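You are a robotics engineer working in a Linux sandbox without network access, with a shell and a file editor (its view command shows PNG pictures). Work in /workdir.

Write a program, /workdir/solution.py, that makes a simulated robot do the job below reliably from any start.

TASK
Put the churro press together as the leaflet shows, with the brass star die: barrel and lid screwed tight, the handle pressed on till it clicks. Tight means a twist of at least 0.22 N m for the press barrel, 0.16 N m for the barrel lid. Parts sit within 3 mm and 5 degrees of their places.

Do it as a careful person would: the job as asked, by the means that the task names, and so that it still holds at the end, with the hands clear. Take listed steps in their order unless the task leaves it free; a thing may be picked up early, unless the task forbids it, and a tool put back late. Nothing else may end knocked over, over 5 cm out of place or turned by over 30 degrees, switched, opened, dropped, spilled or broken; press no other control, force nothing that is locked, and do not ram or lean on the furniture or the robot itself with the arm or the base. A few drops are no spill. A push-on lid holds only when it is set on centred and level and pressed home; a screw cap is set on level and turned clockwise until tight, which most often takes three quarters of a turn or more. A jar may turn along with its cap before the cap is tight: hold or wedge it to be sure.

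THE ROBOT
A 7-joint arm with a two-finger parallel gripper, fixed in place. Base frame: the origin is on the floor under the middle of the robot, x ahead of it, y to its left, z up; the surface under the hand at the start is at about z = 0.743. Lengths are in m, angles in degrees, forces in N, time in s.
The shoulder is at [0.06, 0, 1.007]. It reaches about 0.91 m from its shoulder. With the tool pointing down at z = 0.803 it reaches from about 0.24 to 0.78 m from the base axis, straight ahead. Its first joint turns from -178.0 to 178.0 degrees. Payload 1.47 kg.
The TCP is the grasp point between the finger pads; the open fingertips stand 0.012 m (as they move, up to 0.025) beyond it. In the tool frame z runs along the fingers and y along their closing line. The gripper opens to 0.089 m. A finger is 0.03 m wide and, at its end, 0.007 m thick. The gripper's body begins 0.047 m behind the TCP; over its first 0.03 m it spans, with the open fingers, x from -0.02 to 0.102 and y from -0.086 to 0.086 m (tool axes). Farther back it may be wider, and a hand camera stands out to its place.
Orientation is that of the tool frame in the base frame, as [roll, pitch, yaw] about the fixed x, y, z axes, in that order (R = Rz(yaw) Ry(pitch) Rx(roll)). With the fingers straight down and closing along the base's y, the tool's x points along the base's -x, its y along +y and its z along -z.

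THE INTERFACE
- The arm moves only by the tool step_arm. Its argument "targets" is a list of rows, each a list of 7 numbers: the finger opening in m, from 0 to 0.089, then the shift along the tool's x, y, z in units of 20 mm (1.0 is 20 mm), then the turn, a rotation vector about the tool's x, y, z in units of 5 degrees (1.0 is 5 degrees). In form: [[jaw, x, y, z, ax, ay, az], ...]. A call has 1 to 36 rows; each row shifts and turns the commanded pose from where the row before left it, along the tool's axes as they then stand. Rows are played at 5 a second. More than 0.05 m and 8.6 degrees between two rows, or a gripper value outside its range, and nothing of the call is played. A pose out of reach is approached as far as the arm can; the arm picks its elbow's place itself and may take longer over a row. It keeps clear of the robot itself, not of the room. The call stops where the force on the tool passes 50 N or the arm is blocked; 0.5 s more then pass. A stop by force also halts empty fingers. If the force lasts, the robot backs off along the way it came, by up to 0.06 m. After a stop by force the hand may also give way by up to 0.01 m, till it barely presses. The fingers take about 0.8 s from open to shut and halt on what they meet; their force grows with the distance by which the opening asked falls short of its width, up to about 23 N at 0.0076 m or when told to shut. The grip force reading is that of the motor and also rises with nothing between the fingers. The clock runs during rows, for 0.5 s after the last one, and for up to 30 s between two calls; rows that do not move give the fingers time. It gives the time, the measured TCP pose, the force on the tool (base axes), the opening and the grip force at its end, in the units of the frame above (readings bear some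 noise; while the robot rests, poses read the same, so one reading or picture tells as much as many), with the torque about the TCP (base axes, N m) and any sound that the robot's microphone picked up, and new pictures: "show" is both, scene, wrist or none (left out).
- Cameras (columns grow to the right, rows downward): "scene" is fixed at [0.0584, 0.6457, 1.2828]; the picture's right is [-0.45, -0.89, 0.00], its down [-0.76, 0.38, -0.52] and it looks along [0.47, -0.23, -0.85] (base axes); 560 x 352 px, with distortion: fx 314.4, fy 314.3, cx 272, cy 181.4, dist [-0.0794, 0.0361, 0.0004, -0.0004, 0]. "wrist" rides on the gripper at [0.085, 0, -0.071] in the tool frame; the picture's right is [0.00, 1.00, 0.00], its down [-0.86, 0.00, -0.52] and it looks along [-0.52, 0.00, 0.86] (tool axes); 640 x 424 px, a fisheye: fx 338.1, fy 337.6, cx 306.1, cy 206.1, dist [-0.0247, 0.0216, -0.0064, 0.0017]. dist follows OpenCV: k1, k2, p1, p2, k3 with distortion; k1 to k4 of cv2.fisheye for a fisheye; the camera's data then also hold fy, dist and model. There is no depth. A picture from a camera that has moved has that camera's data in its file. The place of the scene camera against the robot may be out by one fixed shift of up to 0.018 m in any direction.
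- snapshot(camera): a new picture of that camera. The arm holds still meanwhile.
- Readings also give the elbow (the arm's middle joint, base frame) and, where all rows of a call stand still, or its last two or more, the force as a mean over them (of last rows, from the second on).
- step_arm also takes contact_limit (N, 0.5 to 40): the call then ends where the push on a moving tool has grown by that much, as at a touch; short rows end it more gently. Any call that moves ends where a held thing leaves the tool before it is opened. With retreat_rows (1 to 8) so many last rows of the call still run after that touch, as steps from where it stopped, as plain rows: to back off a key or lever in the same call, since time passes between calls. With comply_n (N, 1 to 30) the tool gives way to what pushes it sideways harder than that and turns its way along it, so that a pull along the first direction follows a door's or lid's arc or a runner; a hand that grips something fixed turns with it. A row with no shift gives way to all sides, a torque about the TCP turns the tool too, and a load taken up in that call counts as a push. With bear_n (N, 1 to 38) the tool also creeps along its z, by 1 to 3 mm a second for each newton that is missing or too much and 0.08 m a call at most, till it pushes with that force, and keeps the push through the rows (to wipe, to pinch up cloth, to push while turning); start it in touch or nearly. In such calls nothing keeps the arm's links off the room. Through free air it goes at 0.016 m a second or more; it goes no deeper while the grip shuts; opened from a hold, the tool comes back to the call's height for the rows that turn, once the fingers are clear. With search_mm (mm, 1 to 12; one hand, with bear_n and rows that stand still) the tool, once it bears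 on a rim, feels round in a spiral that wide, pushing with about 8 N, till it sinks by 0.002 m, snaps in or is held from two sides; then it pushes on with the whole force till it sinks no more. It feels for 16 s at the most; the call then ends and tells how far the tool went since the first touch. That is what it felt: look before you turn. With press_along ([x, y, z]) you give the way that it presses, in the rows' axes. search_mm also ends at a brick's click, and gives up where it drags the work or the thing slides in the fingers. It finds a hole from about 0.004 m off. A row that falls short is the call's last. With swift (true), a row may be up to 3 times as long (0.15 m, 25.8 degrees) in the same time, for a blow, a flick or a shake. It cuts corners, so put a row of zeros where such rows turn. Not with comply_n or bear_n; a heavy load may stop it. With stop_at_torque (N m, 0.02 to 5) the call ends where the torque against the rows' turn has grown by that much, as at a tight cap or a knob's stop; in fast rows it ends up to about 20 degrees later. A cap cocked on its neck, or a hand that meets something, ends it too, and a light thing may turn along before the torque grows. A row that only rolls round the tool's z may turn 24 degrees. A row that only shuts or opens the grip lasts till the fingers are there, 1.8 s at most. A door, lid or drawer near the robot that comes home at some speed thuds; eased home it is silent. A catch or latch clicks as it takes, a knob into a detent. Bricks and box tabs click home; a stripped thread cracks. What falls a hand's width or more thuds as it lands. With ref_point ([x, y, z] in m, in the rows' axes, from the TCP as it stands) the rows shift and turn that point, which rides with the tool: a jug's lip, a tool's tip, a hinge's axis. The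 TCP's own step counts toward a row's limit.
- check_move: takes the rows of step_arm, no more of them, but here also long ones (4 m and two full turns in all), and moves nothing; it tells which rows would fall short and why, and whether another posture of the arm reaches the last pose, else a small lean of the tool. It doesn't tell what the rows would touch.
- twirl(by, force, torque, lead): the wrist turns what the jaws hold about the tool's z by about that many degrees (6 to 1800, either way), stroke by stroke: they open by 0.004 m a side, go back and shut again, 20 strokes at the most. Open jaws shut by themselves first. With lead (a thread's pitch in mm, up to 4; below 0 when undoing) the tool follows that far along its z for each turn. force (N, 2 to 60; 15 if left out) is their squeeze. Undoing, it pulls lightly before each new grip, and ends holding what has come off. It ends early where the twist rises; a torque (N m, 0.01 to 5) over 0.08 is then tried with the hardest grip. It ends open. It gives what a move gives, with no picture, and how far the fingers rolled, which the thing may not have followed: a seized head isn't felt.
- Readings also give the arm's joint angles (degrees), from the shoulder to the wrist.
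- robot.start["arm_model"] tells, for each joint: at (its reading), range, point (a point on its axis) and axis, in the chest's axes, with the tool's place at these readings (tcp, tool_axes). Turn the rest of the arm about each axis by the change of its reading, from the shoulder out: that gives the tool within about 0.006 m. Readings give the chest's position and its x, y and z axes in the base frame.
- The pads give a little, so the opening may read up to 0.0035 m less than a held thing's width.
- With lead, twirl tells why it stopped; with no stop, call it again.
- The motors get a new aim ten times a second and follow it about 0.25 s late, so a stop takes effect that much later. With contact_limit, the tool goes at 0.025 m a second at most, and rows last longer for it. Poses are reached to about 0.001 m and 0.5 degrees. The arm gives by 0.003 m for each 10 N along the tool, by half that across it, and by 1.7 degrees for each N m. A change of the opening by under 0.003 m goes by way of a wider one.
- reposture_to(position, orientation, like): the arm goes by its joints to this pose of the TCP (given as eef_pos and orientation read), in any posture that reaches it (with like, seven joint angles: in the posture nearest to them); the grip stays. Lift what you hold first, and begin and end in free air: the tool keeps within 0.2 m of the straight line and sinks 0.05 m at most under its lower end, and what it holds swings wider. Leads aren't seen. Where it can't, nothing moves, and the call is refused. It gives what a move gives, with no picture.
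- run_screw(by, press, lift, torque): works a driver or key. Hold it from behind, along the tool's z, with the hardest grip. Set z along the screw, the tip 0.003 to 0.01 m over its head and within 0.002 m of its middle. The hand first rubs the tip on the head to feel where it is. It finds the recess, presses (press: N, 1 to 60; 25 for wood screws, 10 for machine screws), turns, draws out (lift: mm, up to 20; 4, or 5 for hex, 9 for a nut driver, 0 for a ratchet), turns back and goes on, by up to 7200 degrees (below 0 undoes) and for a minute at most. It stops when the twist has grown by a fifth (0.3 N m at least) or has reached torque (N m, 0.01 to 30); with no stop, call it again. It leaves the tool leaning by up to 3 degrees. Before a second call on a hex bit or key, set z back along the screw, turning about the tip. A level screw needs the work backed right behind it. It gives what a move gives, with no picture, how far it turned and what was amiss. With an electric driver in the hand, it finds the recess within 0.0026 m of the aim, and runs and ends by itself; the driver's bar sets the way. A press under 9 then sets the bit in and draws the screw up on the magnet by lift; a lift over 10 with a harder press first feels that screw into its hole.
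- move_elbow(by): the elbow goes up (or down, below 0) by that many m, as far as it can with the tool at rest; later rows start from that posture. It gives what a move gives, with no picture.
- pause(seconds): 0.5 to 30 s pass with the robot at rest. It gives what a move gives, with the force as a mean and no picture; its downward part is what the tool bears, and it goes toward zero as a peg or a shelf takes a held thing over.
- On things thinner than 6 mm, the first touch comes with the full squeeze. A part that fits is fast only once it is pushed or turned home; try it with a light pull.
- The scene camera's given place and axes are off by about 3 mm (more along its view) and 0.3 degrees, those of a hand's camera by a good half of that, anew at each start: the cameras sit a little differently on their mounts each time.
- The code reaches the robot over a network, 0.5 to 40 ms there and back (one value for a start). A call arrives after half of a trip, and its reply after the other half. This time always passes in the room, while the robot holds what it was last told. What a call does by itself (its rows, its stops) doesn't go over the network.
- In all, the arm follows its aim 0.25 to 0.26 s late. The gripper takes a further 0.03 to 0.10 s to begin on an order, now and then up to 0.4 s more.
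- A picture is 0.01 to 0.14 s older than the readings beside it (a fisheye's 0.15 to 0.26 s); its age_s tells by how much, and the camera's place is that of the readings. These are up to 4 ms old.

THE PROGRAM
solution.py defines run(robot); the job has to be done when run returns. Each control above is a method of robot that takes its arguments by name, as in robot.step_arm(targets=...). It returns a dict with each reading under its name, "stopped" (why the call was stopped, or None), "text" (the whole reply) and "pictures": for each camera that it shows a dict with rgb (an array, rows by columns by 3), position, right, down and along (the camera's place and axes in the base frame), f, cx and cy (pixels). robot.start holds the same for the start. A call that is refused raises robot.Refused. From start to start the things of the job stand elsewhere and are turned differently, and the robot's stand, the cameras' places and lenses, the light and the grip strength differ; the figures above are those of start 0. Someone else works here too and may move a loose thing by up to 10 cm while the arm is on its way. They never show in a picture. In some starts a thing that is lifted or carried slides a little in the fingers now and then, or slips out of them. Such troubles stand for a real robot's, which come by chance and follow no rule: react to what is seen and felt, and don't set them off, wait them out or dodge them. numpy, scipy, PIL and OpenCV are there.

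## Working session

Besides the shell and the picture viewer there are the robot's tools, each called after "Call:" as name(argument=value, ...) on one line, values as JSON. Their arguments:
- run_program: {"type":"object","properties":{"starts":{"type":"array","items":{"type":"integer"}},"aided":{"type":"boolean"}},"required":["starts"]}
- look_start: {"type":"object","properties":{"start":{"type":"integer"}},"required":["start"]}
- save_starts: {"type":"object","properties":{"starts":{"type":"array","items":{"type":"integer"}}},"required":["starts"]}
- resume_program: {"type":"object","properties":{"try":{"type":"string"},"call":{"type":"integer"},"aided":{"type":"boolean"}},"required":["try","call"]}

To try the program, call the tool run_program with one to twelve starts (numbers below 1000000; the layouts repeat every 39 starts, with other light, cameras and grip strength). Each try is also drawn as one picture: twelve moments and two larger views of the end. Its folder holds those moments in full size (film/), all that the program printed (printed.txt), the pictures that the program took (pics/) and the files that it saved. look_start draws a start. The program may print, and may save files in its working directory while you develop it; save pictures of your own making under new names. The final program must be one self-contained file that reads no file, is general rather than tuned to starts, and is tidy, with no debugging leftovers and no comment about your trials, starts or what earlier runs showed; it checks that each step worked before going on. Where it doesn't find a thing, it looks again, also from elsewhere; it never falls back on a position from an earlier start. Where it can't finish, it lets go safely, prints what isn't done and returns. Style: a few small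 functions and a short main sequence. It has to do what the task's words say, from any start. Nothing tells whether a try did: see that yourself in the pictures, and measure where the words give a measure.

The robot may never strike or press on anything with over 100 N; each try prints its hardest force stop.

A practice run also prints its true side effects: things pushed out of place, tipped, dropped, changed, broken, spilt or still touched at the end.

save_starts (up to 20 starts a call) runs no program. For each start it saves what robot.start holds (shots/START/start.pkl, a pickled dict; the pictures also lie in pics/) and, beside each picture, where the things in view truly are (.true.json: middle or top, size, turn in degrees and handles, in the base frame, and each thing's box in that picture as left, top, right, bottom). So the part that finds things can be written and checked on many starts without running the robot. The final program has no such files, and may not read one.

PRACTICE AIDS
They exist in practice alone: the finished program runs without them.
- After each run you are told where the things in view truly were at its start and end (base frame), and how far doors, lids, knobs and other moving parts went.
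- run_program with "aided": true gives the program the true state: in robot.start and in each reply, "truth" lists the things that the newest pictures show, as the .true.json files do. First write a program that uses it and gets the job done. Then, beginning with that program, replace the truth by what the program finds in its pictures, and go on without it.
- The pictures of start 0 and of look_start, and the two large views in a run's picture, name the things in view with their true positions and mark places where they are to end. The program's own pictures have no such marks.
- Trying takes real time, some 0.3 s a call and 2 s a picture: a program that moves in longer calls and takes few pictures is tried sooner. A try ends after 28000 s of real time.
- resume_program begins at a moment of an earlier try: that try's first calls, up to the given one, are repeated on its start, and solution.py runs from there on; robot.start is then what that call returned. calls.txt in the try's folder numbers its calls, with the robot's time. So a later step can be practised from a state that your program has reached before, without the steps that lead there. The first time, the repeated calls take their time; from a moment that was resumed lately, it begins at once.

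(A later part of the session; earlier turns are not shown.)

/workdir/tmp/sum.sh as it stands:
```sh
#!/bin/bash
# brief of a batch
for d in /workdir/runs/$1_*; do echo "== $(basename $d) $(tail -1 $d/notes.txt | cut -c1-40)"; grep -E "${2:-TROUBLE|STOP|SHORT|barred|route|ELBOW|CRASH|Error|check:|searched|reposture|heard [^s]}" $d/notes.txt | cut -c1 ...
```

```bash
cd /workdir && cat src/f_act*
```

```text
# ---------------------------------------------------------------- looking about

def travel(arm, bench, goal):
    """Takes the hand to the goal, gently at the end; if there is no way, bars the goal and gives False."""
    arm.lift_elbow()
    route = bench.plan_route(arm, goal)
    if not (route and arm.can_follow(route)):
        note('barred', bool(route), arm.joints)
        bench.barred.append(goal)
        return False
    last = route[-2].p - goal.p
    near = goal.shifted(unit(last) * min(np.linalg.norm(last), 0.05))
    arm.go(*route[:-1], near, step=[0.015] + [0.03] * (len(route) - 2) + [0.02])
    arm.go(goal, step=0.005, contact_limit=12)
    return True


def set_jaw(arm, bench, width):
    """Sets the opening of the empty fingers, drawing back first if they would meet something."""
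    if width != arm.jaw:
        backs, (low, high) = np.arange(0, 0.09, 0.02), sorted((width, arm.width))
        hands = stack([backed(arm.pose, back) for back in backs])
        best = np.argmin(bench.crowding(hands, low, slack=(high - low) / 2) + 150 * backs)
        if best:
            note('backed', backs[best])
            arm.go(within_reach(hands[best]), step=0.015)
        arm.grip(width)


def rise(arm):
    """Draws the hand back along its fingers, then up over everything on the table."""
    arm.lift_elbow()
    if arm.pose.p[2] < TABLE + 0.25:
        arm.move(within_reach(backed(arm.pose, 0.08)), step=0.005, contact_limit=15)
        arm.move(within_reach(arm.pose.shifted(0.02 * UP)), step=0.005, contact_limit=15)
    if arm.stopped and 'force' in arm.stopped and arm.pose.p[2] < TABLE + 0.25:
        raise Trouble('the hand is caught on something')
    arm.move(within_reach(arm.pose.shifted(max(TABLE + 0.34 - arm.pose.p[2], 0) * UP)), step=0.025)


def locate_mat(arm):
    """Finds the mat in the first pictures, else in pictures from all round."""
    found = find_mat(arm.robot.start['pictures'].values())
    for bearing in (0, 50, -50):
        if not found:
            arm.go(Pose(0.3 * level(bearing) + 1.15 * UP, hand_axes(bearing, unit(level(bearing) - UP))))
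            found = find_mat([arm.look().picture])
    if not found:
        raise Trouble('the work mat is not in sight')
    mat, arm.gain = found
    return mat


def survey(arm, mat, attempt):
    """Five views of the mat from above; each attempt takes them from other places."""
    rise(arm)
    arm.unwind()
    arm.jaw, views, out = 0.0, [], mat.R[:, 0]
    middle = mat.p + (0.44 + 0.03 * (attempt % 2)) * UP + 0.04 * min(attempt, 1) * level(137.0 * attempt)
    for ahead, aside, lean in ((-0.07, 0.15, 0.3), (0.07, 0.15, 0.55), (0, 0, 0.45),
                               (-0.07, -0.15, 0.3), (0.07, -0.15, 0.55)):
        R = hand_axes(heading(out), unit(lean * out - UP))
        arm.go(within_reach(Pose(middle + mat.R @ [ahead, aside, 0] - R @ arm.mount.p, R)))
        views.append(arm.look())
    return Survey(views, (find_mat([view.picture for view in views]) or [mat])[0])


def take_stock(arm, bench, attempt):
    """Finds the stand, the parts that are not on it yet, and whatever else lies about."""
    found = survey(arm, bench.mat, attempt)
    stand, quality = found.find_stand()
    note('stand', quality, stand)
    if quality < 0.17:
        raise Trouble('the stand is not in sight')
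    known = bench.loose
    bench.loose = {part: stand @ bench.stand.inverse() @ pose for part, pose in known.items() if bench.at_press(pose)}
    bench.mat, bench.stand = found.mat, stand
    for part in sorted(bench.todo(), key=lambda part: part in bench.dropped):
        pose = bench.loose.get(part) or find_part(found, bench, part, known.get(part))
        if pose or (part in bench.dropped and part is bench.todo()[0]):
            bench.loose[part] = pose or bench.seat(part)
    bench.clutter = found.clutter(bench.things())
    return found.views


def find_part(found, bench, part, last):
    """A part's pose in a survey, or None: where it was last, by what has changed since, or as it is laid out."""
    others = bench.things()
    if part in bench.backgrounds:
        changes = Survey(found.views, found.mat, bench.backgrounds[part])
        pose, quality = changes.refine(part, last, others) if last else (None, 0.0)
        if quality < 0.4:
            fallen = changes.find_fallen(part, others)
            if fallen[1] > max(quality + 0.04, 0.2):
                bench.dropped.add(part)
                pose, quality = fallen
        note('refound', part, quality, pose)
        if quality > 0.2:
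            return pose
    if part not in bench.dropped:
        pose, quality = found.find(part, part.rests, others)
        note('found', part, quality, pose)
        if quality > part.least:
            bench.backgrounds[part] = [view.without(part, pose) for view in found.views]
            return pose
    return None


def look_at(arm, bench, target, count):
    """Views of a point from so many sides."""
    set_jaw(arm, bench, OPEN)
    views = []
    for _ in range(count + 4):
        if travel(arm, bench, bench.plan_look(arm, target, views)):
            views.append(arm.look())
            watch_tall(views[-1], bench)
        if len(views) == count:
            return views
    raise Trouble('there is no way to a good view')


def watch_tall(view, bench):
    """Makes sure that the tall parts in plain view still stand where they were, lest the hand run into one."""
    for part, pose in bench.loose.items():
        if part.height * pose.axis[2] > 0.1 and not bench.at_press(pose):
            points = pose.carry(wire(part.solids, 0.015))
            rays = points[:, None] + (view.camera.p - points)[:, None] * np.linspace(0.05, 0.9, 30)[:, None]
            shown = sample(view.free, view.pixels(points)[None])[0] * (nearest(bench.things(part), rays).min(1) > 0)
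            if shown.mean() > 0.7 and locate([view], bench, part, pose)[1] < 0.1:
                raise Trouble(f'the {part.name} is not where it was')


def calibrate(arm, bench, views):
    """Corrects the camera's place on the hand by fitting the stand to views from all sides."""
    views, before = look_at(arm, bench, bench.stand.p + 0.06 * UP, 3) + views, replace(arm.mount)
    stand, _ = fit_pose(views, STAND.solids, bench.stand, (0.002, 0.002, 0.0002, 0, 0, 1),
                        mount_spread=(0.002, 0.002, 0.002, 0.15, 0.15, 0.15))
    note('calibrated', stand, [round(float(agreement([view], STAND, stand)), 2) for view in views])
    if min(agreement([view], STAND, stand) for view in views) < 0.25:
        arm.mount = before
        raise Trouble('the stand is not where it was')
    bench.stand, arm.calibrated = stand, True


def refit(views, part, guess, spread, others=(), axes=np.eye(3)):
    """The part's pose near a guess, or farther off if that fits badly, and how well the views agree with it."""
    best = guess, 0.0
    for scale in (1, 3, 7):
        if best[1] < 0.45:
            pose, quality = fit_pose(views, part.solids, guess, np.multiply(spread, scale), others, axes=axes)
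            best = max(best, (pose, quality / (1 + 0.05 * scale)), key=score)
    shares = [agreement([view], part, best[0], others) for view in views]
    return best[0], min(max(shares), 1.5 * shares[-1])


def locate(views, bench, part, guess):
    """The same for a part that rests somewhere; one that seems nearly upright is taken to be so."""
    spin, others = 4 if part.period or abs(guess.axis[2]) < 0.9 else 0, bench.things(part)
    pose, quality = refit(views, part, guess, (0.0025, 0.0025, 0.002, 4, 4, spin), others)
    if angle_between(pose.axis, UP) < part.wobble + 7 * (part is DISH and bench.at_press(pose)):
        upright = Pose(pose.p + (pose.axis - UP) * part.height / 2, swing(pose.axis, UP) @ pose.R)
        pose, _ = fit_pose(views, part.solids, upright, (0.0005, 0.0005, 0.0005, 0, 0, spin / 4), others, tries=4)
    if bench.at_press(pose):
        return pose, quality * (part.colour in (GREY, STEEL, WHITE) or colour_share(views, part, pose)[0] > 0.25)
    return pose, quality * np.sqrt(colour_fit(views[-1:], part, pose))


def which_way_up(views, bench, part, pose):
    """Of the poses of a fallen part that look alike from afar, the one that close views bear out best."""
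    def evidence(twin):
        total = np.sum(edge_fits(views, part, twin, bench.things(part)) - 0.22)
        for view in views * (part is HANDLE):       # its socket is a dark hole, its other end is bright
            facing = twin.axis @ unit(view.camera.p - twin.p)
            end = view.pixels(twin.carry(ring(0.0015, part.height * (facing > 0), 6)))
            total += 25 * facing * np.tanh((sample(view.rgb, end[None]).mean() - 45) / 15) * (abs(facing) > 0.3)
        note('twin', part, total, twin)
        return total

    middle, rolls = part.height / 2 * UP, turn(np.outer(np.arange(0, 360, 360 / part.twins), [1, 0, 0]))
    return max((locate(views, bench, part, pose @ Pose(middle - R @ middle, R))[0] for R in rolls), key=evidence)


def locate_press(views, bench, others=()):
    press = with_parts(STAND, bench.fitted)
    pose, quality = refit(views, press, bench.stand, (0.001, 0.001, 0, 0, 0, 1), others)
    note('press', quality, pose)
    if quality < 0.25:
        bench.barred.append(views[-1].hand)
        raise Trouble('the press is not where it was')
    bench.stand = pose


def inspect(arm, bench, part):
    """Looks from two sides how a part that was let go sits on the press."""
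    views = look_at(arm, bench, bench.loose[part].p + part.height * UP, 2)
    locate_press(views, bench, [(part, bench.loose[part])])
    pose, quality = locate(views, bench, part, bench.loose[part])
    note('inspect', part, quality, pose)
    if quality < 0.2:
        bench.barred.append(views[-1].hand)
        bench.lose(part)
        raise Trouble(f'the {part.name} is not where it was let go')
    bench.loose[part] = pose


# ---------------------------------------------------------------- handling

def close_on(arm, bench, hand, width):
    """Goes in along the fingers and grips; if that fails, comes out again, bars the pose and gives False."""
    arm.settle(backed(hand, 0.035))
    outside = arm.pose
    if not arm.feel(0.034 * hand.axis):
        arm.settle(hand)
    note('reached', (hand.p - arm.pose.p) @ hand.R)
    if (hand.p - arm.pose.p) @ hand.axis < 0.0025:
        arm.grip(0.0)
        note('gripped', width, arm.width, np.round(arm.joints).tolist())
        if -0.004 < arm.width - width < 0.002:
            return True
    arm.grip(width + 2 * SLACK)
    arm.go(outside, step=0.01)
    bench.barred.append(hand)
    return False


def take_hold(arm, bench, hand, width):
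    set_jaw(arm, bench, width + 2 * SLACK)
    return travel(arm, bench, backed(hand, 0.035)) and close_on(arm, bench, hand, width)


def let_go(arm, bench):
    bench.held = None
    arm.grip(arm.width + 2 * SLACK)
    arm.go(backed(arm.pose, 0.035), step=0.01)


def free_hand(arm, bench):
    """Puts a part that is still in the fingers down on the mat, or notes that it has slipped out."""
    if bench.held:
        part, grip = bench.held
        with suppress(Trouble, arm.robot.Refused):
            any(arm.holding and travel(arm, bench, bench.plan_rest(arm).shifted(0.02 * UP)) for _ in range(3))
        if arm.holding:
            arm.feel((TABLE - arm.pose.p[2] - 0.02) * UP)
        bench.loose[part], bench.held = arm.pose @ grip.inverse(), None
        if not arm.holding:
            bench.lose(part)
    if arm.holding:
        let_go(arm, bench)


def draw_nearer(arm, bench):
    """Slides the stand a little toward the robot, by its neck, where the arm's reach calls for that."""
    goal = None if bench.drawn else bench.plan_shift()
    note('shift', goal)
    if goal is None:
        return
    yaws = heading(bench.stand.local(goal.p)) + np.array([90.0, -90.0])
    grips = hold(NECK, yaws)
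    grip = grips[np.argmin(sum(bench.cost(stand @ grips, NECK.width, STAND) for stand in (bench.stand, goal)))]
    if take_hold(arm, bench, bench.stand @ grip, NECK.width):
        bench.drawn = True
        arm.move(goal @ grip, step=0.003, twist=1.5, contact_limit=30)
        bench.stand = Pose(arm.pose.p * [1, 1, 0] + TABLE * UP, goal.R)
        let_go(arm, bench)
        locate_press(look_at(arm, bench, bench.stand.p + 0.06 * UP, 2), bench)


def fetch(arm, bench, part):
    """Looks at the part closely and picks it up; True if that grip will do for the press."""
    def relocate():
        bench.loose[part], quality = locate(views, bench, part, bench.loose[part])
        note('located', part, quality, bench.loose[part])
        if quality < 0.15:
            raise Trouble(f'the {part.name} is not where it was')

    if part not in bench.loose:
        raise Trouble(f'the {part.name} is not in sight')
    if any(other.height > 0.1 for other in bench.loose):
        look_at(arm, bench, bench.loose[part].p + 0.11 * UP, 1)
    for _ in range(4):
        views = look_at(arm, bench, bench.loose[part].p + bench.loose[part].axis * part.grip, 2)
        relocate()
        if part.twins > 1 and part in bench.dropped:
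            bench.loose[part] = which_way_up(views, bench, part, bench.loose[part])
        grip, width, direct = bench.plan_grasp(part, arm.pose)
        set_jaw(arm, bench, width + 2 * SLACK)
        if travel(arm, bench, backed(bench.loose[part] @ grip, 0.035)):
            views.append(arm.look())
            relocate()
            if close_on(arm, bench, bench.loose[part] @ grip, width):
                bench.held = part, bench.loose[part].inverse() @ arm.pose
                if not arm.feel(0.03 * UP, 15.0, 0.008):
                    return direct
                if arm.holding:
                    bench.barred.append(arm.pose)
                    let_go(arm, bench)
                raise Trouble(f'the {part.name} did not come up with the hand')
    raise Trouble(f'the {part.name} could not be picked up')


def check_grip(view, part, grip):
    """The grip as the view shows it, for a part may slide in the fingers."""
    spread = 0.0015, 0.0003, 0.002, 0.7, 3, 3 if part.period else 0
    pose, quality = refit([view], part, view.hand @ grip.inverse(), spread, axes=view.hand.R)
    note('held', part, quality, pose, (view.hand.inverse() @ pose).p - grip.inverse().p)
    if quality < 0.2:
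        raise Trouble(f'the {part.name} does not sit in the fingers as it should')
    return pose.inverse() @ view.hand


def lower(arm, part, grip, place):
    """Lowers the held part from over the press to its place, feeling round if it sticks; True if it got there."""
    def over():
        return (arm.pose @ grip.inverse()).p[2] - place.p[2]

    start = part.mouth - part.landing + 0.005
    arm.settle((place @ grip).shifted(start * UP), grip.inverse().p)
    arm.sounds = []
    arm.feel(-(start + 0.002) * UP)
    note('lowered', part, over(), arm.force, arm.stopped)
    if over() > part.give + 0.003 * (part is HANDLE):
        arm.still(3, bear_n=5, search_mm=3, press_along=(-UP @ arm.pose.R).tolist())
        note('searched', part, over(), arm.force, arm.stopped)
        if over() > part.give:
            arm.feel(-(over() + 0.002) * UP)
            note('lowered', part, over(), arm.force, arm.stopped)
    if part is HANDLE and over() < 0.006 and not arm.sounds:
        arm.feel(-0.01 * UP, 14.0)
        note('pressed', part, over(), arm.force, arm.sounds)
    return over() <= part.give


def put_on(arm, bench):
    """Carries the held part to the press, sets it in its place and lets go."""
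    part, grip = bench.held
    for attempt in range(5):
        if not travel(arm, bench, bench.plan_hover(bench.plan_place(part, grip, arm.pose) @ grip)):
            continue
        view = arm.look()
        bench.held = _, grip = part, check_grip(view, part, grip)
        locate_press([view], bench, [(part, view.hand @ grip.inverse())])
        place = bench.plan_place(part, grip, arm.pose)
        aim = place.shifted(0.0007 * (attempt > 1) * level(120.0 * attempt))
        if turn_between((place @ grip).R, arm.pose.R) < 8 and lower(arm, part, grip, aim):
            bench.loose[part] = place
            let_go(arm, bench)
            return inspect(arm, bench, part)
    raise Trouble(f'the {part.name} would not go in')


def test_twist(arm, part):
    """Grips and turns on slowly; True once the thread resists with the part's torque."""
    rest = arm.twist(6)
    arm.grip(0.0)
    for _ in range(24):
        arm.go(Pose(arm.pose.p, turn(-0.7 * UP) @ arm.pose.R))
        twist = arm.twist(4) - rest if arm.torque[2] - rest > 0.7 * part.torque else 0.0
        note('twist', round(arm.torque[2] - rest, 2), '%.2f' % twist)
        if twist > 0.9 * part.torque:
            return True
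    return False


def screw(arm, bench, part):
    """Turns a part that sits on its thread clockwise until it is tight."""
    for _ in range(4):
        hands = bench.seat(part, min(bench.loose[part].p[2] - TABLE, part.landing)) @ hold(part, YAWS)
        hand = hands[np.argmin(bench.cost(hands, part.width, part) + 0.1 * np.abs(posture(hands)[2] + 80))]
        if take_hold(arm, bench, hand, part.width):
            arm.twirl(by=360 * THREAD_LENGTH / THREAD_PITCH + 200, force=20, torque=part.torque,
                      lead=1000 * THREAD_PITCH)
            note('twirled', part, arm.stopped, np.round(arm.joints).tolist(), arm.pose.p[2], arm.width)
            tight = arm.stopped and test_twist(arm, part)
            bench.loose[part] = bench.seat(part)
            let_go(arm, bench)
            inspect(arm, bench, part)
            if tight:
                return
    raise Trouble(f'the {part.name} did not come tight')


def straighten(arm, bench):
    """Turns the handle, where it sits on the rod, along the bridge and presses it home."""
    grips = hold(HANDLE, HANDLE.yaws)
    grip = grips[np.argmin(bench.cost(bench.loose[HANDLE] @ grips, HANDLE.width, HANDLE))]
    if take_hold(arm, bench, bench.loose[HANDLE] @ grip, HANDLE.width):
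        place = bench.plan_place(HANDLE, grip, arm.pose)
        arm.go(Pose(arm.pose.p, (place @ grip).R), twist=3)
        arm.feel(-0.006 * UP, 14.0)
        bench.loose[HANDLE] = place
        let_go(arm, bench)
        inspect(arm, bench, HANDLE)


def slide_in(arm, bench):
    """Pushes the dish along the stand's plate toward the pins under the die; from afar, not quite all the way."""
    set_jaw(arm, bench, 0.0)
    for _ in range(4):
        cost, start, end = bench.plan_push(bench.loose[DISH].p)
        note('push', cost, start and float(angle_between(start.axis, -UP)), bench.offset(DISH))
        if start and travel(arm, bench, backed(start, 0.03)):
            break
    else:
        raise Trouble('there is no way to push the drip dish in')
    way, short = unit(end.p - start.p), 0.016 if np.linalg.norm(end.p - start.p) > 0.045 else 0.004
    arm.settle(backed(start, 0.03))
    if not arm.feel(0.029 * start.axis):
        arm.settle(start)
        if not arm.feel(end.p - start.p - short * way) and short < 0.01:
            arm.feel(0.007 * way, 3.0, 0.001)
        bench.loose[DISH] = bench.seat(DISH).shifted(min((arm.pose.p - end.p) @ way, 0) * way)
    note('pushed', (arm.pose.p - end.p) @ way, arm.force, arm.stopped, arm.joints)
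    arm.go(start, backed(start, 0.03), step=0.012)
    inspect(arm, bench, DISH)


def assemble(arm, bench, part):
    """One step of the leaflet, taken up wherever the part is now."""
    if part in bench.loose and bench.at_press(bench.loose[part]):
        inspect(arm, bench, part)
    if not bench.landed(part):
        if part is DISH:
            bench.plan_entry()
        if not fetch(arm, bench, part):
            raise Trouble(f'the {part.name} has to be stood up first')
        put_on(arm, bench)
    if bench.landed(part) and part.torque:
        screw(arm, bench, part)
    for _ in range(5):
        if part in (HANDLE, DISH) and bench.landed(part) and not bench.seated(part):
            (slide_in if part is DISH else straighten)(arm, bench)
    if not bench.seated(part):
        raise Trouble(f'the {part.name} does not sit right')
    bench.fitted.append(part)
    del bench.loose[part]
    if part is DISH:
        bench.fitted.remove(HANDLE)
        bench.loose[HANDLE] = bench.seat(HANDLE)


def run(robot):
    arm = Arm(robot)
    bench = Bench(locate_mat(arm))
    for attempt in range(24):
        try:
            free_hand(arm, bench)
            views = take_stock(arm, bench, attempt)
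            if not arm.calibrated:
                calibrate(arm, bench, views)
            if not bench.fitted:
                draw_nearer(arm, bench)
            while bench.todo():
                assemble(arm, bench, bench.todo()[0])
            break
        except (Trouble, robot.Refused) as trouble:
            note('TROUBLE', trouble)
    with suppress(Trouble, robot.Refused):
        free_hand(arm, bench)
        rise(arm)
    print('left to do:', [part.name for part in bench.todo()])
```

```bash
cd /workdir && tmp/sum.sh 025 'SABOTAGE|TROUBLE|twin|refound|ELBOW|SHORT|backed|STOP|barred|searched|push|entry' 190 30 | head -230
```

```text
== 025_start17 984 1377s end cpu 169.1
32 52s SABOTAGE barrel 90
97 143s refound seal 0.736 [0.3653 0.3844 0.7498 t10.0 y45.0] err(-0.4 0.2 1.7) T t10 y-42.0
97 143s refound star die 0.5653 [0.1014 0.5113 0.7402 t2.7 y44.9] err(0.7 0.9 0.2) T t0 y76.0
97 143s refound barrel 0.5034 [0.2076 0.7462 0.7712 t75.5 y117.6] err(0.5 0.4 -0.0) T t74 y145.0
97 143s refound plunger 0.7294 [0.2486 0.7603 0.7423 t0.0 y45.0] err(-0.3 0.4 -0.7) T t0 y-76.0
97 143s refound lid 0.7422 [0.4879 0.5399 0.7428 t0.5 y45.0] err(0.0 -0.1 0.3) T t0 y-53.0
97 143s refound handle 0.5639 [0.2484 0.4825 0.7426 t1.2 y129.0] err(-0.5 -0.3 0.1) T t0 y-51.0
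97 143s refound drip dish 0.5985 [0.4447 0.4336 0.7428 t1.4 y45.1] err(-0.2 -0.2 0.3) T t0 y-2.0
97 143s SABOTAGE barrel 180
163 242s refound seal 0.7368 [0.3653 0.3843 0.7503 t9.7 y45.0] err(-0.4 0.1 2.2) T t10 y-42.0
163 242s refound star die 0.6045 [0.1007 0.5116 0.7397 t2.7 y44.9] err(0.3 0.9 -0.3) T t0 y76.0
163 242s refound barrel 0.5652 [0.2837 0.6908 0.7714 t90.2 y22.7] err(0.7 0.1 0.2) T t90 y109.0
163 242s refound plunger 0.7223 [0.2558 0.7710 0.7428 t0.2 y45.0] err(-0.3 -0.2 -0.2) T t0 y-92.0
163 242s refound lid 0.724 [0.4878 0.5398 0.7435 t0.6 y45.0] err(-0.1 -0.2 1.0) T t0 y-53.0
163 242s refound handle 0.591 [0.2481 0.4822 0.7432 t2.4 y129.1] err(-0.6 -0.5 0.7) T t0 y-51.0
163 242s refound drip dish 0.5773 [0.4441 0.4344 0.7421 t3.5 y45.1] err(-0.5 0.1 -0.4) T t0 y-2.0
163 242s SABOTAGE done
179 271s refound seal 0.7288 [0.3653 0.3844 0.7499 t9.7 y45.0] err(-0.4 0.2 1.9) T t10 y-42.0
179 271s refound star die 0.6205 [0.0993 0.5113 0.7382 t2.2 y44.9] err(-0.9 0.8 -1.8) T t0 y76.0
179 271s refound lid 0.7065 [0.4882 0.5402 0.7428 t1.0 y45.0] err(0.2 0.0 0.3) T t0 y-53.0
179 271s refound handle 0.5964 [0.2480 0.4823 0.7429 t2.8 y129.0] err(-0.6 -0.3 0.4) T t0 y-51.0
179 271s refound drip dish 0.5924 [0.4446 0.4346 0.7419 t2.8 y45.1] err(-0.2 0.3 -0.6) T t0 y-2.0
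179 271s refound barrel 0.5595 [0.2838 0.6911 0.7714 t90.7 y20.5] err(0.7 0.4 -0.3) T t90 y109.0
179 271s refound plunger 0.7308 [0.2556 0.7709 0.7430 t0.4 y45.0] err(-0.3 -0.6 -0.0) T t0 y-92.0
257 366s STOP row 3: the held thing left the tool [0.369, 0.383, 0.81]
257 366s TROUBLE a move fell short: row 3: the held thing left the tool
275 388s refound star die 0.6648 [0.0996 0.5115 0.7386 t2.4 y44.8] err(-0.5 0.9 -1.5) T t0 y76.0
275 388s refound lid 0.734 [0.4879 0.5399 0.7427 t0.7 y45.0] err(-0.0 -0.1 0.2) T t0 y-53.0
275 388s refound handle 0.6253 [0.2477 0.4824 0.7430 t3.1 y129.2] err(-0.9 -0.2 0.5) T t0 y-51.0
275 388s refound drip dish 0.577 [0.4439 0.4348 0.7412 t4.3 y45.1] err(-0.6 0.4 -1.3) T t0 y-2.0
== 025_start18 867 1219s end cpu 174.2
33 52s SABOTAGE drip dish 90
67 101s STOP row 4: the held thing left the tool [0.451, 0.304, 0.8]
67 101s TROUBLE sab the drip dish did not come up with the hand
85 122s refound seal 0.785 [0.3573 0.2602 0.7496 t10.6 y44.6] err(0.2 0.5 0.6) T t11 y-71.0
85 122s refound star die 0.6181 [0.0744 0.4353 0.7429 t3.3 y45.0] err(-0.5 0.1 -0.1) T t0 y38.0
85 122s refound barrel 0.5632 [0.2668 0.5940 0.7420 t0.3 y45.0] err(-0.0 0.8 -1.0) T t0 y-31.0
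85 122s refound plunger 0.7044 [0.1706 0.5674 0.7435 t0.3 y45.0] err(-0.5 -0.3 0.5) T t0 y121.0
85 122s refound lid 0.6001 [0.2570 0.3603 0.7425 t2.0 y45.0] err(-0.2 -0.0 0.0) T t0 y-35.0
85 122s refound handle 0.5706 [0.6013 0.2926 0.7424 t6.1 y103.8] err(0.3 0.3 -0.1) T t0 y-76.0
85 122s refound drip dish 0.7023 [0.4500 0.3032 0.7612 t178.6 y-135.0] err(0.1 0.0 1.7) T t0 y116.0
85 122s SABOTAGE drip dish 180
101 153s twin drip dish 114.6 [0.4502 0.3029 0.7595 t179.4 y-135.0] err(0.2 -0.1 0.0) T t0 y116.0
101 153s twin drip dish 187.2 [0.4502 0.3029 0.7427 t0.0 y-135.0] err(0.2 -0.1 0.2) T t0 y116.0
144 219s refound seal 0.7899 [0.3573 0.2602 0.7498 t11.1 y44.5] err(0.2 0.6 0.7) T t11 y-71.0
144 219s refound star die 0.605 [0.0732 0.4349 0.7426 t0.2 y45.0] err(-0.8 -0.0 -0.4) T t0 y38.0
144 219s refound barrel 0.5662 [0.2672 0.5943 0.7427 t0.4 y45.0] err(0.3 0.9 -0.3) T t0 y-31.0
144 219s refound plunger 0.7155 [0.1706 0.5675 0.7435 t0.3 y45.0] err(-0.6 -0.2 0.5) T t0 y121.0
144 219s refound lid 0.5869 [0.2571 0.3602 0.7428 t2.0 y45.0] err(-0.1 -0.1 0.3) T t0 y-35.0
144 219s refound handle 0.5763 [0.6009 0.2928 0.7429 t6.4 y104.1] err(-0.2 0.5 0.4) T t0 y-76.0
144 219s refound drip dish 0.6196 [0.4460 0.2921 0.7430 t1.1 y145.2] err(0.2 0.1 0.5) T t0 y37.0
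144 219s SABOTAGE done
160 239s refound seal 0.7859 [0.3572 0.2602 0.7498 t10.7 y44.6] err(0.1 0.6 0.8) T t11 y-71.0
160 239s refound star die 0.6336 [0.0726 0.4353 0.7423 t1.1 y45.0] err(-1.2 0.1 -0.7) T t0 y38.0
160 239s refound barrel 0.5677 [0.2668 0.5947 0.7426 t0.6 y45.0] err(0.1 1.2 -0.5) T t0 y-31.0
160 239s refound plunger 0.7098 [0.1704 0.5677 0.7434 t0.3 y45.0] err(-0.6 0.0 0.4) T t0 y121.0
160 239s refound lid 0.5865 [0.2569 0.3603 0.7429 t1.6 y45.0] err(-0.3 0.1 0.4) T t0 y-35.0
160 239s refound handle 0.5828 [0.6011 0.2927 0.7429 t6.9 y104.0] err(-0.2 0.4 0.4) T t0 y-76.0
160 239s refound drip dish 0.6732 [0.4461 0.2923 0.7612 t178.4 y-135.0] err(0.3 0.3 1.7) T t0 y37.0
654 887s STOP row 2: the held thing left the tool [0.603, 0.293, 0.811]
654 887s TROUBLE a move fell short: row 2: the held thing left the tool
== 025_start20 973 1438s end cpu 221.8
33 52s SABOTAGE handle 90
94 135s refound seal 0.6908 [0.3389 0.2678 0.7506 t0.5 y45.0] err(-0.1 -0.2 -0.4) T t0 y-45.0
94 135s refound star die 0.6032 [0.2585 0.6627 0.7427 t6.1 y44.9] err(0.4 0.4 -0.4) T t0 y169.0
94 135s refound barrel 0.6457 [0.2079 0.3036 0.7426 t0.5 y45.0] err(-0.0 0.1 -0.4) T t0 y-41.0
94 135s refound plunger 0.6876 [0.0118 0.5174 0.7416 t5.6 y45.0] err(-0.9 0.8 -0.7) T t5 y-51.0
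94 135s refound lid 0.7037 [0.2977 0.2067 0.7419 t2.1 y45.0] err(0.4 0.4 -0.6) T t0 y-133.0
94 135s refound handle 0.3899 [0.4240 0.3043 0.7909 t89.6 y-27.4] err(-0.9 0.1 -0.1) T t90 y-60.0
94 135s refound drip dish 0.6115 [0.4085 0.2157 0.7417 t1.0 y45.1] err(0.7 -0.3 -0.8) T t0 y26.0
94 135s SABOTAGE handle 180
155 239s refound seal 0.6846 [0.3386 0.2680 0.7521 t0.9 y45.0] err(-0.4 -0.0 1.1) T t0 y-45.0
155 239s refound star die 0.5995 [0.2584 0.6625 0.7429 t6.3 y44.9] err(0.4 0.3 -0.2) T t0 y169.0
155 239s refound barrel 0.6473 [0.2075 0.3031 0.7432 t0.3 y45.0] err(-0.3 -0.1 0.2) T t0 y-41.0
155 239s refound plunger 0.7037 [0.0115 0.5174 0.7415 t5.4 y45.0] err(-1.0 0.7 -0.8) T t5 y-51.0
155 239s refound lid 0.685 [0.2975 0.2072 0.7431 t2.3 y45.0] err(0.2 0.9 0.6) T t0 y-133.0
155 239s refound handle 0.5263 [0.4268 0.2911 0.7655 t176.1 y119.7] err(0.4 0.4 2.0) T t180 y-60.0
155 239s refound drip dish 0.5939 [0.4083 0.2158 0.7417 t1.1 y45.1] err(0.5 -0.3 -0.8) T t0 y26.0
155 239s SABOTAGE done
171 258s refound seal 0.6952 [0.3385 0.2680 0.7525 t0.6 y45.0] err(-0.4 -0.0 1.5) T t0 y-45.0
171 258s refound star die 0.6117 [0.2595 0.6625 0.7432 t6.9 y44.8] err(0.7 0.3 0.1) T t0 y169.0
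171 258s refound barrel 0.6671 [0.2079 0.3032 0.7437 t0.3 y45.0] err(0.1 0.1 0.7) T t0 y-41.0
171 258s refound plunger 0.6781 [0.0122 0.5172 0.7421 t5.6 y45.0] err(-0.3 0.6 -0.2) T t5 y-51.0
171 258s refound lid 0.6989 [0.2976 0.2069 0.7433 t2.0 y45.0] err(0.3 0.7 0.7) T t0 y-133.0
171 258s refound drip dish 0.6252 [0.4081 0.2161 0.7422 t2.0 y45.1] err(0.4 -0.1 -0.3) T t0 y26.0
171 258s refound handle 0.5247 [0.4284 0.2913 0.7447 t3.4 y119.5] err(0.8 0.3 2.2) T t180 y-60.0
627 873s twin handle 43.69 [0.4280 0.2901 0.7456 t0.0 y119.7] err(1.0 -0.9 3.1) T t180 y-60.0
627 873s twin handle 67.14 [0.4197 0.2869 0.7553 t83.5 y119.5] err(1.8 1.1 3.5) T t180 y-60.0
627 873s twin handle 110.1 [0.4282 0.2914 0.7655 t177.2 y119.1] err(0.7 0.5 2.0) T t180 y-60.0
627 873s twin handle 55.76 [0.4353 0.2960 0.7560 t97.1 y119.9] err(-0.7 -0.2 1.7) T t180 y-60.0
646 900s TROUBLE the handle has to be stood up first
648 905s STOP row 18: the held thing left the tool [0.401, 0.298, 0.817]
== 025_start21 1284 1873s end cpu 404.2
78 106s SABOTAGE dropped seal 0.2 30 True
78 106s TROUBLE let go
96 126s refound star die 0.6543 [0.1825 0.6281 0.7419 t1.1 y45.0] err(0.3 0.3 -1.1) T t0 y169.0
96 126s refound barrel 0.6555 [0.2796 0.5717 0.7423 t0.2 y45.0] err(0.6 0.5 -0.7) T t0 y-34.0
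96 126s refound plunger 0.6405 [0.2450 0.6968 0.7424 t0.4 y45.0] err(-0.4 0.1 -0.6) T t0 y-105.0
96 126s refound lid 0.6015 [0.4727 0.3303 0.7419 t2.1 y45.0] err(0.8 -0.1 -0.6) T t0 y75.0
96 126s refound handle 0.5347 [0.4024 0.2622 0.7416 t1.3 y116.6] err(0.6 -0.6 -0.9) T t0 y117.0
96 126s refound drip dish 0.598 [0.1924 0.4371 0.7420 t1.2 y45.0] err(0.5 0.2 -0.5) T t0 y-82.0
96 126s refound seal 0.7536 [0.2618 0.4215 0.7433 t0.4 y45.0] err(-0.2 0.5 0.3) T t180 y9.0
266 332s SABOTAGE dropped barrel 0.15 25 True
266 332s TROUBLE let go
284 351s refound plunger 0.6676 [0.2443 0.6967 0.7427 t0.5 y45.0] err(-0.4 -0.9 -0.3) T t0 y-105.0
284 351s refound lid 0.5834 [0.4715 0.3298 0.7422 t2.3 y45.0] err(-0.0 -0.2 -0.3) T t0 y75.0
284 351s refound handle 0.5407 [0.4018 0.2626 0.7419 t1.3 y117.0] err(0.0 -0.3 -0.6) T t0 y117.0
284 351s refound drip dish 0.5686 [0.1919 0.4366 0.7420 t1.7 y45.0] err(0.0 -0.2 -0.5) T t0 y-82.0
284 351s refound barrel 0 None
295 377s TROUBLE the barrel is not where it was let go
313 399s refound plunger 0.6451 [0.2445 0.6967 0.7427 t0.3 y45.0] err(-0.4 -0.6 -0.3) T t0 y-105.0
313 399s refound lid 0.6028 [0.4722 0.3308 0.7433 t2.1 y45.0] err(0.3 0.4 0.8) T t0 y75.0
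313 399s refound handle 0.5394 [0.4010 0.2620 0.7427 t4.8 y116.6] err(-0.2 -0.6 0.1) T t0 y117.0
313 399s refound drip dish 0.5713 [0.1921 0.4371 0.7421 t1.3 y45.0] err(0.3 0.1 -0.4) T t0 y-82.0
313 399s refound barrel 0.2856 [0.4227 0.6176 0.7646 t83.1 y44.8] err(36.2 964.3 743.2) T t90 y138.0
329 431s TROUBLE the barrel is not where it was
347 453s refound plunger 0.7079 [0.2442 0.6967 0.7428 t0.3 y45.0] err(-0.8 -0.7 -0.2) T t0 y-105.0
347 453s refound lid 0.6059 [0.4716 0.3304 0.7430 t1.8 y45.0] err(-0.1 0.2 0.5) T t0 y75.0
347 453s refound handle 0.5425 [0.4025 0.2631 0.7427 t0.7 y116.9] err(0.4 0.1 0.2) T t0 y117.0
347 453s refound drip dish 0.5876 [0.1921 0.4369 0.7425 t1.2 y45.0] err(0.2 0.0 -0.0) T t0 y-82.0
347 453s refound barrel 0.1441 [0.4235 0.6149 0.7566 t74.0 y45.3] err(34.6 961.5 743.7) T t90 y138.0
358 478s TROUBLE the barrel is not where it was let go
376 501s refound plunger 0.6455 [0.2446 0.6970 0.7424 t0.3 y45.0] err(-0.4 -0.3 -0.6) T t0 y-105.0
== 025_start22 1020 1421s end cpu 177.2
88 117s searched seal 0.004175 (0.1 0.4 0.6) row 3: it sank and bears again, or is held from two sides
148 186s SABOTAGE dropped star die 0.2 10 True
148 186s TROUBLE let go
166 205s refound barrel 0.5741 [0.2158 0.6964 0.7421 t0.6 y45.0] err(0.4 0.1 -0.9) T t0 y-72.0
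166 205s refound plunger 0.7108 [-0.0067 0.5209 0.7422 t0.2 y45.0] err(-1.0 -0.0 -0.8) T t0 y127.0
166 205s refound lid 0.6324 [0.1692 0.3830 0.7431 t1.8 y45.0] err(-0.1 -0.2 0.5) T t0 y-19.0
166 205s refound handle 0.6621 [0.3926 0.3864 0.7431 t2.9 y51.7] err(0.1 -0.4 0.5) T t0 y-129.0
166 205s refound drip dish 0.5694 [0.5077 0.3792 0.7411 t2.2 y45.0] err(-0.1 -0.0 -1.4) T t0 y-104.0
166 205s refound star die 0.5803 [0.2421 0.1828 0.7745 t179.5 y-135.0] err(0.2 0.9 2.5) T t180 y-42.0
204 257s TROUBLE the star die has to be stood up first
228 294s refound barrel 0.5305 [0.2151 0.6966 0.7418 t0.2 y45.0] err(0.1 0.4 -1.2) T t0 y-72.0
228 294s refound plunger 0.7127 [-0.0060 0.5208 0.7428 t0.4 y45.0] err(-0.4 -0.0 -0.2) T t0 y127.0
228 294s refound lid 0.6339 [0.1693 0.3831 0.7424 t1.9 y45.0] err(0.0 -0.2 -0.1) T t0 y-19.0
228 294s refound handle 0.6602 [0.3915 0.3868 0.7425 t1.2 y51.7] err(-0.3 -0.3 0.0) T t0 y-129.0
228 294s refound drip dish 0.5989 [0.5079 0.3797 0.7412 t2.8 y45.0] err(0.1 0.4 -1.3) T t0 y-104.0
228 294s refound star die 0.5723 [0.4496 0.3266 0.7538 t67.2 y141.0] err(-0.2 -0.5 -1.0) T t66 y-63.0
284 376s searched star die 0.003549 (-1.0 1.1 0.4) row 3: it sank and bears again, or is held from two sides
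497 633s SABOTAGE dropped plunger 0.15 10 True
497 633s TROUBLE let go
513 647s refound lid 0.6554 [0.1691 0.3829 0.7426 t1.9 y45.0] err(-0.2 -0.2 0.1) T t0 y-19.0
513 647s refound handle 0.639 [0.3920 0.3868 0.7431 t1.5 y51.7] err(-0.3 -0.1 0.6) T t0 y-129.0
513 647s refound drip dish 0.6143 [0.5073 0.3796 0.7408 t3.1 y45.0] err(-0.3 0.3 -1.7) T t0 y-104.0
513 647s refound plunger 0.4097 [0.1637 0.5482 0.7697 t98.8 y116.9] err(1.3 -0.1 1.6) T t99 y29.0
553 722s TROUBLE the plunger has to be stood up first
577 761s refound lid 0.6534 [0.1691 0.3827 0.7426 t1.7 y45.0] err(-0.2 -0.5 0.1) T t0 y-19.0
577 761s refound handle 0.616 [0.3922 0.3863 0.7424 t1.8 y51.9] err(-0.1 -0.5 -0.1) T t0 y-129.0
577 761s refound drip dish 0.5658 [0.5076 0.3795 0.7406 t2.8 y45.0] err(-0.1 0.2 -2.0) T t0 y-104.0
577 761s refound plunger 0.6799 [0.4285 0.3393 0.7438 t0.2 y150.1] err(-0.3 -0.5 0.8) T t0 y-103.0
797 1061s SHORT 0.007833 0.4211 [43.6, 21.2, 21.8, 91.7, -6.3, 67.7, -72.8] model roll -78.13 stretch 0
799 1063s SHORT 0.008888 0.1 [43.4, 20.3, 22.2, 88.7, -6.0, 71.6, -73.2] model roll -78.18 stretch 0
== 025_start23 946 1358s end cpu 295.6
203 260s SABOTAGE dropped barrel 0.2 10 True
203 260s TROUBLE let go
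219 274s refound plunger 0.6659 [0.2625 0.5874 0.7426 t0.4 y45.0] err(-0.3 0.0 -0.4) T t0 y-36.0
219 274s refound lid 0.6675 [0.5523 0.3069 0.7428 t1.0 y45.0] err(0.4 0.8 0.3) T t0 y86.0
219 274s refound handle 0.6192 [0.2888 0.3027 0.7417 t2.6 y-153.4] err(-0.2 0.3 -0.8) T t0 y26.0
219 274s refound drip dish 0.5178 [0.2102 0.3440 0.7412 t3.9 y45.0] err(-0.2 -0.3 -1.4) T t5 y-93.0
219 274s refound barrel 0 None
230 298s TROUBLE the barrel is not where it was let go
248 322s refound plunger 0.6846 [0.2624 0.5876 0.7423 t0.4 y45.0] err(-0.3 0.2 -0.7) T t0 y-36.0
248 322s refound lid 0.6187 [0.5522 0.3065 0.7432 t0.7 y45.0] err(0.4 0.5 0.7) T t0 y86.0
248 322s refound handle 0.5344 [0.2884 0.3030 0.7418 t2.5 y-154.0] err(-0.5 0.5 -0.7) T t0 y26.0
248 322s refound drip dish 0.4898 [0.2104 0.3444 0.7414 t4.6 y45.0] err(-0.1 -0.1 -1.2) T t5 y-93.0
248 322s refound barrel 0 None
259 347s TROUBLE the barrel is not where it was let go
277 370s refound plunger 0.656 [0.2623 0.5873 0.7426 t0.3 y45.0] err(-0.4 0.1 -0.4) T t0 y-36.0
277 370s refound lid 0.6283 [0.5520 0.3070 0.7435 t1.0 y45.0] err(0.2 0.9 1.0) T t0 y86.0
277 370s refound handle 0.5982 [0.2888 0.3029 0.7424 t2.1 y-153.8] err(-0.2 0.6 -0.1) T t0 y26.0
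277 370s refound drip dish 0.4678 [0.2104 0.3440 0.7416 t3.7 y45.0] err(-0.0 -0.3 -0.9) T t5 y-93.0
277 370s refound barrel 0 None
288 395s TROUBLE the barrel is not where it was let go
307 418s refound plunger 0.6423 [0.2624 0.5876 0.7428 t0.4 y45.0] err(-0.8 0.2 -0.2) T t0 y-36.0
307 418s refound lid 0.6384 [0.5517 0.3069 0.7437 t0.7 y45.0] err(-0.1 0.9 1.2) T t0 y86.0
307 418s refound handle 0.5825 [0.2884 0.3028 0.7422 t1.6 y-153.9] err(-0.6 0.5 -0.3) T t0 y26.0
307 418s refound drip dish 0.5117 [0.2101 0.3442 0.7418 t3.7 y45.0] err(-0.3 -0.2 -0.7) T t5 y-93.0
307 418s refound barrel 0 None
319 444s TROUBLE the barrel is not where it was let go
337 466s refound plunger 0.651 [0.2623 0.5874 0.7425 t0.3 y45.0] err(-0.3 0.3 -0.5) T t0 y-36.0
337 466s refound lid 0.6167 [0.5519 0.3065 0.7431 t1.6 y45.0] err(0.2 0.5 0.6) T t0 y86.0
337 466s refound handle 0.5605 [0.2885 0.3023 0.7419 t1.2 y-154.0] err(-0.4 0.1 -0.6) T t0 y26.0
337 466s refound drip dish 0.4689 [0.2102 0.3438 0.7411 t3.1 y45.0] err(-0.1 -0.5 -1.4) T t5 y-93.0
== 025_start24 1155 1594s end cpu 209.2
113 143s searched seal 0.001675 (2.0 -0.6 0.1) row 3: it sank and bears again, or is held from two sides
160 195s STOP row 4: the held thing left the tool [0.225, 0.635, 0.819]
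160 195s TROUBLE the star die did not come up with the hand
178 216s refound barrel 0.5109 [0.0010 0.5643 0.7442 t5.5 y45.0] err(0.4 0.1 1.0) T t6 y152.0
178 216s refound plunger 0.6936 [0.1152 0.6242 0.7447 t0.2 y45.0] err(0.1 0.5 1.7) T t0 y88.0
178 216s refound lid 0.7318 [0.4386 0.4040 0.7443 t1.2 y45.0] err(-0.2 -0.0 1.8) T t0 y-38.0
178 216s refound handle 0.6641 [0.5226 0.3912 0.7433 t0.7 y55.5] err(-0.5 0.1 0.8) T t0 y-125.0
178 216s refound drip dish 0.5965 [0.1551 0.3883 0.7446 t0.3 y45.0] err(0.1 0.3 2.1) T t0 y-127.0
178 216s refound star die 0.4917 [0.2258 0.6453 0.7498 t7.7 y45.0] err(2.0 -1.6 6.6) T t0 y-123.0
224 278s SABOTAGE dropped star die 0.12 40 True
224 278s TROUBLE let go
242 299s refound barrel 0.5359 [0.0010 0.5641 0.7443 t5.5 y45.0] err(0.2 -0.2 1.1) T t6 y152.0
242 299s refound plunger 0.7093 [0.1150 0.6240 0.7443 t0.3 y45.0] err(-0.2 0.3 1.3) T t0 y88.0
242 299s refound lid 0.7135 [0.4386 0.4036 0.7438 t1.0 y45.0] err(-0.2 -0.5 1.3) T t0 y-38.0
242 299s refound handle 0.6616 [0.5231 0.3907 0.7434 t3.1 y55.5] err(-0.5 -0.2 0.9) T t0 y-125.0
242 299s refound drip dish 0.6028 [0.1547 0.3877 0.7436 t0.1 y45.0] err(-0.3 -0.3 1.1) T t0 y-127.0
242 299s refound star die 0.6416 [0.4415 0.3265 0.7764 t177.1 y-135.0] err(-0.8 0.1 1.5) T t180 y81.0
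277 356s TROUBLE the star die has to be stood up first
301 392s refound barrel 0.4896 [0.0024 0.5636 0.7438 t6.3 y45.0] err(0.9 -0.3 0.5) T t6 y152.0
301 392s refound plunger 0.7015 [0.1151 0.6242 0.7448 t0.2 y45.0] err(0.3 -0.0 1.8) T t0 y88.0
301 392s refound lid 0.6972 [0.4380 0.4032 0.7446 t2.2 y45.0] err(-0.6 -0.6 2.0) T t0 y-38.0
301 392s refound handle 0.6353 [0.5224 0.3905 0.7434 t1.3 y55.3] err(-0.8 -0.4 0.9) T t0 y-125.0
301 392s refound drip dish 0.6144 [0.1548 0.3881 0.7438 t0.2 y45.0] err(-0.2 0.1 1.3) T t0 y-127.0
301 392s refound star die 0.5654 [0.4113 0.3122 0.7550 t69.6 y153.2] err(0.1 -0.5 -0.4) T t66 y171.0
543 708s STOP row 9: the held thing left the tool [0.114, 0.623, 1.006]
543 708s TROUBLE a move fell short: row 9: the held thing left the tool
559 725s refound lid 0.602 [0.4384 0.4035 0.7444 t1.0 y45.0] err(-0.4 -0.3 1.9) T t0 y-38.0
559 725s refound handle 0.6323 [0.5224 0.3908 0.7434 t1.0 y55.3] err(-0.7 -0.1 0.9) T t0 y-125.0
559 725s refound drip dish 0.6239 [0.1551 0.3878 0.7441 t0.3 y45.0] err(0.1 -0.2 1.6) T t0 y-127.0
559 725s refound plunger 0.7039 [0.1147 0.6224 0.7441 t0.2 y45.0] err(-0.1 0.3 1.1) T t0 y84.0
== 025_start25 927 1371s end cpu 201
91 126s ELBOW [74.5, 50.0, -82.7, 112.8, 53.8, 70.1, 90.6]
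141 193s searched star die 0.002283 (1.1 -0.7 0.9) row 3: it sank and bears again, or is held from two sides
199 256s SABOTAGE dropped barrel 0.1 35 True
199 256s TROUBLE let go
217 276s refound plunger 0.6753 [0.5624 0.3269 0.7429 t0.2 y0.0] err(0.4 0.1 -0.1) T t0 y-98.0
217 276s refound lid 0.6617 [0.5093 -0.0938 0.7430 t1.3 y-0.0] err(-0.4 0.1 0.5) T t0 y90.0
217 276s refound handle 0.5991 [0.3249 0.0227 0.7428 t0.5 y14.1] err(-0.2 -0.2 0.3) T t0 y-166.0
217 276s refound drip dish 0.4595 [0.3089 0.1543 0.7423 t0.3 y-0.0] err(-0.1 0.3 -0.2) T t0 y-166.0
217 276s refound barrel 0.609 [0.4499 0.1950 0.7431 t0.0 y-0.0] err(-0.1 0.0 0.1) T t0 y-46.0
349 494s SABOTAGE dropped plunger 0.2 25 True
349 494s TROUBLE let go
365 508s refound lid 0.6699 [0.5093 -0.0939 0.7430 t1.9 y0.0] err(-0.4 -0.1 0.5) T t0 y90.0
```

```bash
cd /workdir && cat dev/sabcfg.py dev/wrap.py; ls start0 start0/pics
```

```text
SABCFG='''
SAB={17:[('barrel',[90,180])], 18:[('drip dish',[90,180])], 20:[('handle',[90,180])]}
DROP={21:{'seal':[(0.2,30)],'barrel':[(0.15,25)],'handle':[(0.2,40)]},
      22:{'star die':[(0.2,10)],'plunger':[(0.15,10)],'drip dish':[(0.2,45)]},
      23:{'barrel':[(0.2,10)],'lid':[(0.2,45)],'handle':[(0.25,10)]},
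      24:{'star die':[(0.12,40)],'lid':[(0.25,20)],'drip dish':[(0.25,30)]},
      25:{'barrel':[(0.1,35)],'plunger':[(0.2,25)],'handle':[(0.12,55)]},
      26:{'lid':[(0.15,55)],'handle':[(0.22,25)],'drip dish':[(0.15,58)]}}
'''


# ================= dev wrapper
import pickle, time, traceback
TN={'seal':'barrel seal','star die':'star die','barrel':'press barrel','plunger':'press plunger','lid':'barrel lid','handle':'wooden handle','drip dish':'drip dish','stand':'churro press stand'}
DEV=dict(T={},arm=None,log=[],calls=0,t=0,f=None,last='')
def fmt(a, part):
    if isinstance(a, Part): return a.name
    if isinstance(a, Pose):
        t=DEV['T'].get(TN.get(part.name) if part else 'churro press stand'); s='[%.4f %.4f %.4f t%.1f y%.1f]'%(*a.p,angle_between(a.axis,UP),heading(a.R[:,0]))
        if t and part: s+=' err(%.1f %.1f %.1f) T t%s y%s'%(*(a.p+a.axis*t['size'][2]/2-t['centre'])*1e3,t['tilt'],t['yaw'])
        elif t: s+=' err(%.1f %.1f) y%s'%(*(a.p-0.025*level(t['yaw']+90.)-t['centre'])[:2]*1e3,t['yaw'])
        return s
    if isinstance(a,(float,np.floating)): return '%.4g'%a
    if isinstance(a,np.ndarray): return '('+' '.join('%.1f'%v for v in (a*1e3 if abs(a).max()<0.05 else a))+')'
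    return str(a).replace('stopped in row','row').replace('the force on the tool changed by as much as was asked','contact').split('; the commanded')[0][:110]
def note(*a):
    part=next((x for x in a if isinstance(x,Part)),None)
    if a[0]=='twist' and DEV['last']=='twist': DEV['f'].write(' %s@%s'%a[1:]+('/%s'%DEV['yaws'].split(',')[-1] if DEV.get('yaws') else ''))
    else: DEV['f'].write('\n%d %.0fs '%(DEV['calls'],DEV['t'])+' '.join(fmt(x,part) for x in a))
    DEV['last']=a[0]; DEV['f'].flush()
class Spy:
    def __init__(s,r): s.r=r; s.start=r.start; s.Refused=r.Refused
    def __getattr__(s,n):
        def call(**k):
            r=getattr(s.r,n)(**k); DEV['calls']+=1; DEV['t']=r.get('time',DEV['t'])
            if n=='snapshot':
                for t in r.get('truth',[]):
                    o=DEV['T'].get(t['name'])
                    if o and 'divider' not in t['name'] and np.linalg.norm(np.subtract(t['centre'],o['centre']))>0.004 and not (DEV['arm'].jaw==0 and DEV['arm'].width>0.004): note('truth',t['name'],o['centre'],'->',t['centre'],'tilt',t['tilt'])
                    DEV['T'][t['name']]=t
                a=DEV['arm']; p={k:v for k,v in r['pictures'][k['camera']].items() if k!='rgb'}
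                DEV['log'].append(dict(call=DEV['calls'],pic=p,p=a.pose.p,R=a.pose.R,w=a.width,truth=r.get('truth'),mount=(a.mount.p,a.mount.R),gain=a.gain))
            elif n=='check_move':
                if r['stopped']: DEV['f'].write('\n  check: '+str(r['stopped'])[:300])
            else:
                if n=='reposture_to': note('reposture',DEV['q'],r['joint angles'])
                if abs(r['joint angles'][2])>80 and abs(DEV.get('q',[0]*7)[2])<=80: note('ELBOW',r['joint angles'])
                if r.get('heard'): note('heard',r['heard'])
                if r['stopped'] and (not set(k)&{'contact_limit','bear_n','torque'} or 'left the tool' in r['stopped'] or k.get('contact_limit')==12): note('STOP',r['stopped'],np.array(r['eef_pos']).round(3).tolist())
                DEV['q']=r['joint angles']; DEV['yaws']=','.join('%d'%t['yaw'] for t in r.get('truth',[]) if t['name'] in('press barrel','barrel lid','churro press stand') and t['centre'][2]>0.77)
            return r
        return call
_init=Arm.__init__; _move=Arm.move; _run=run
def init(s,r): DEV['arm']=s; _init(s,r)
def move(s,*g,**k):
    ok=_move(s,*g,**k)
    e=np.linalg.norm(s.pose.p-g[-1].p); a=Rotation.from_matrix(s.pose.R.T@g[-1].R).magnitude()*57.3
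    if ok and (e>0.007 or a>2): note('SHORT',e,a,DEV['q'],'model roll',float(posture(g[-1])[2]),'stretch',float(stretch(g[-1])))
    return ok
Arm.__init__=init; Arm.move=move
def run(robot):
    DEV['f']=open('notes.txt','w')
    try: _run(Spy(robot))
    except Exception: note('CRASH'); DEV['f'].write(traceback.format_exc()); print(traceback.format_exc()[-400:])
    note('end','cpu',time.process_time()); pickle.dump(DEV['log'],open('log.pkl','wb'))
start0:
pics

start0/pics:
000_scene.json
000_scene.png
000_wrist.json
000_wrist.png
```

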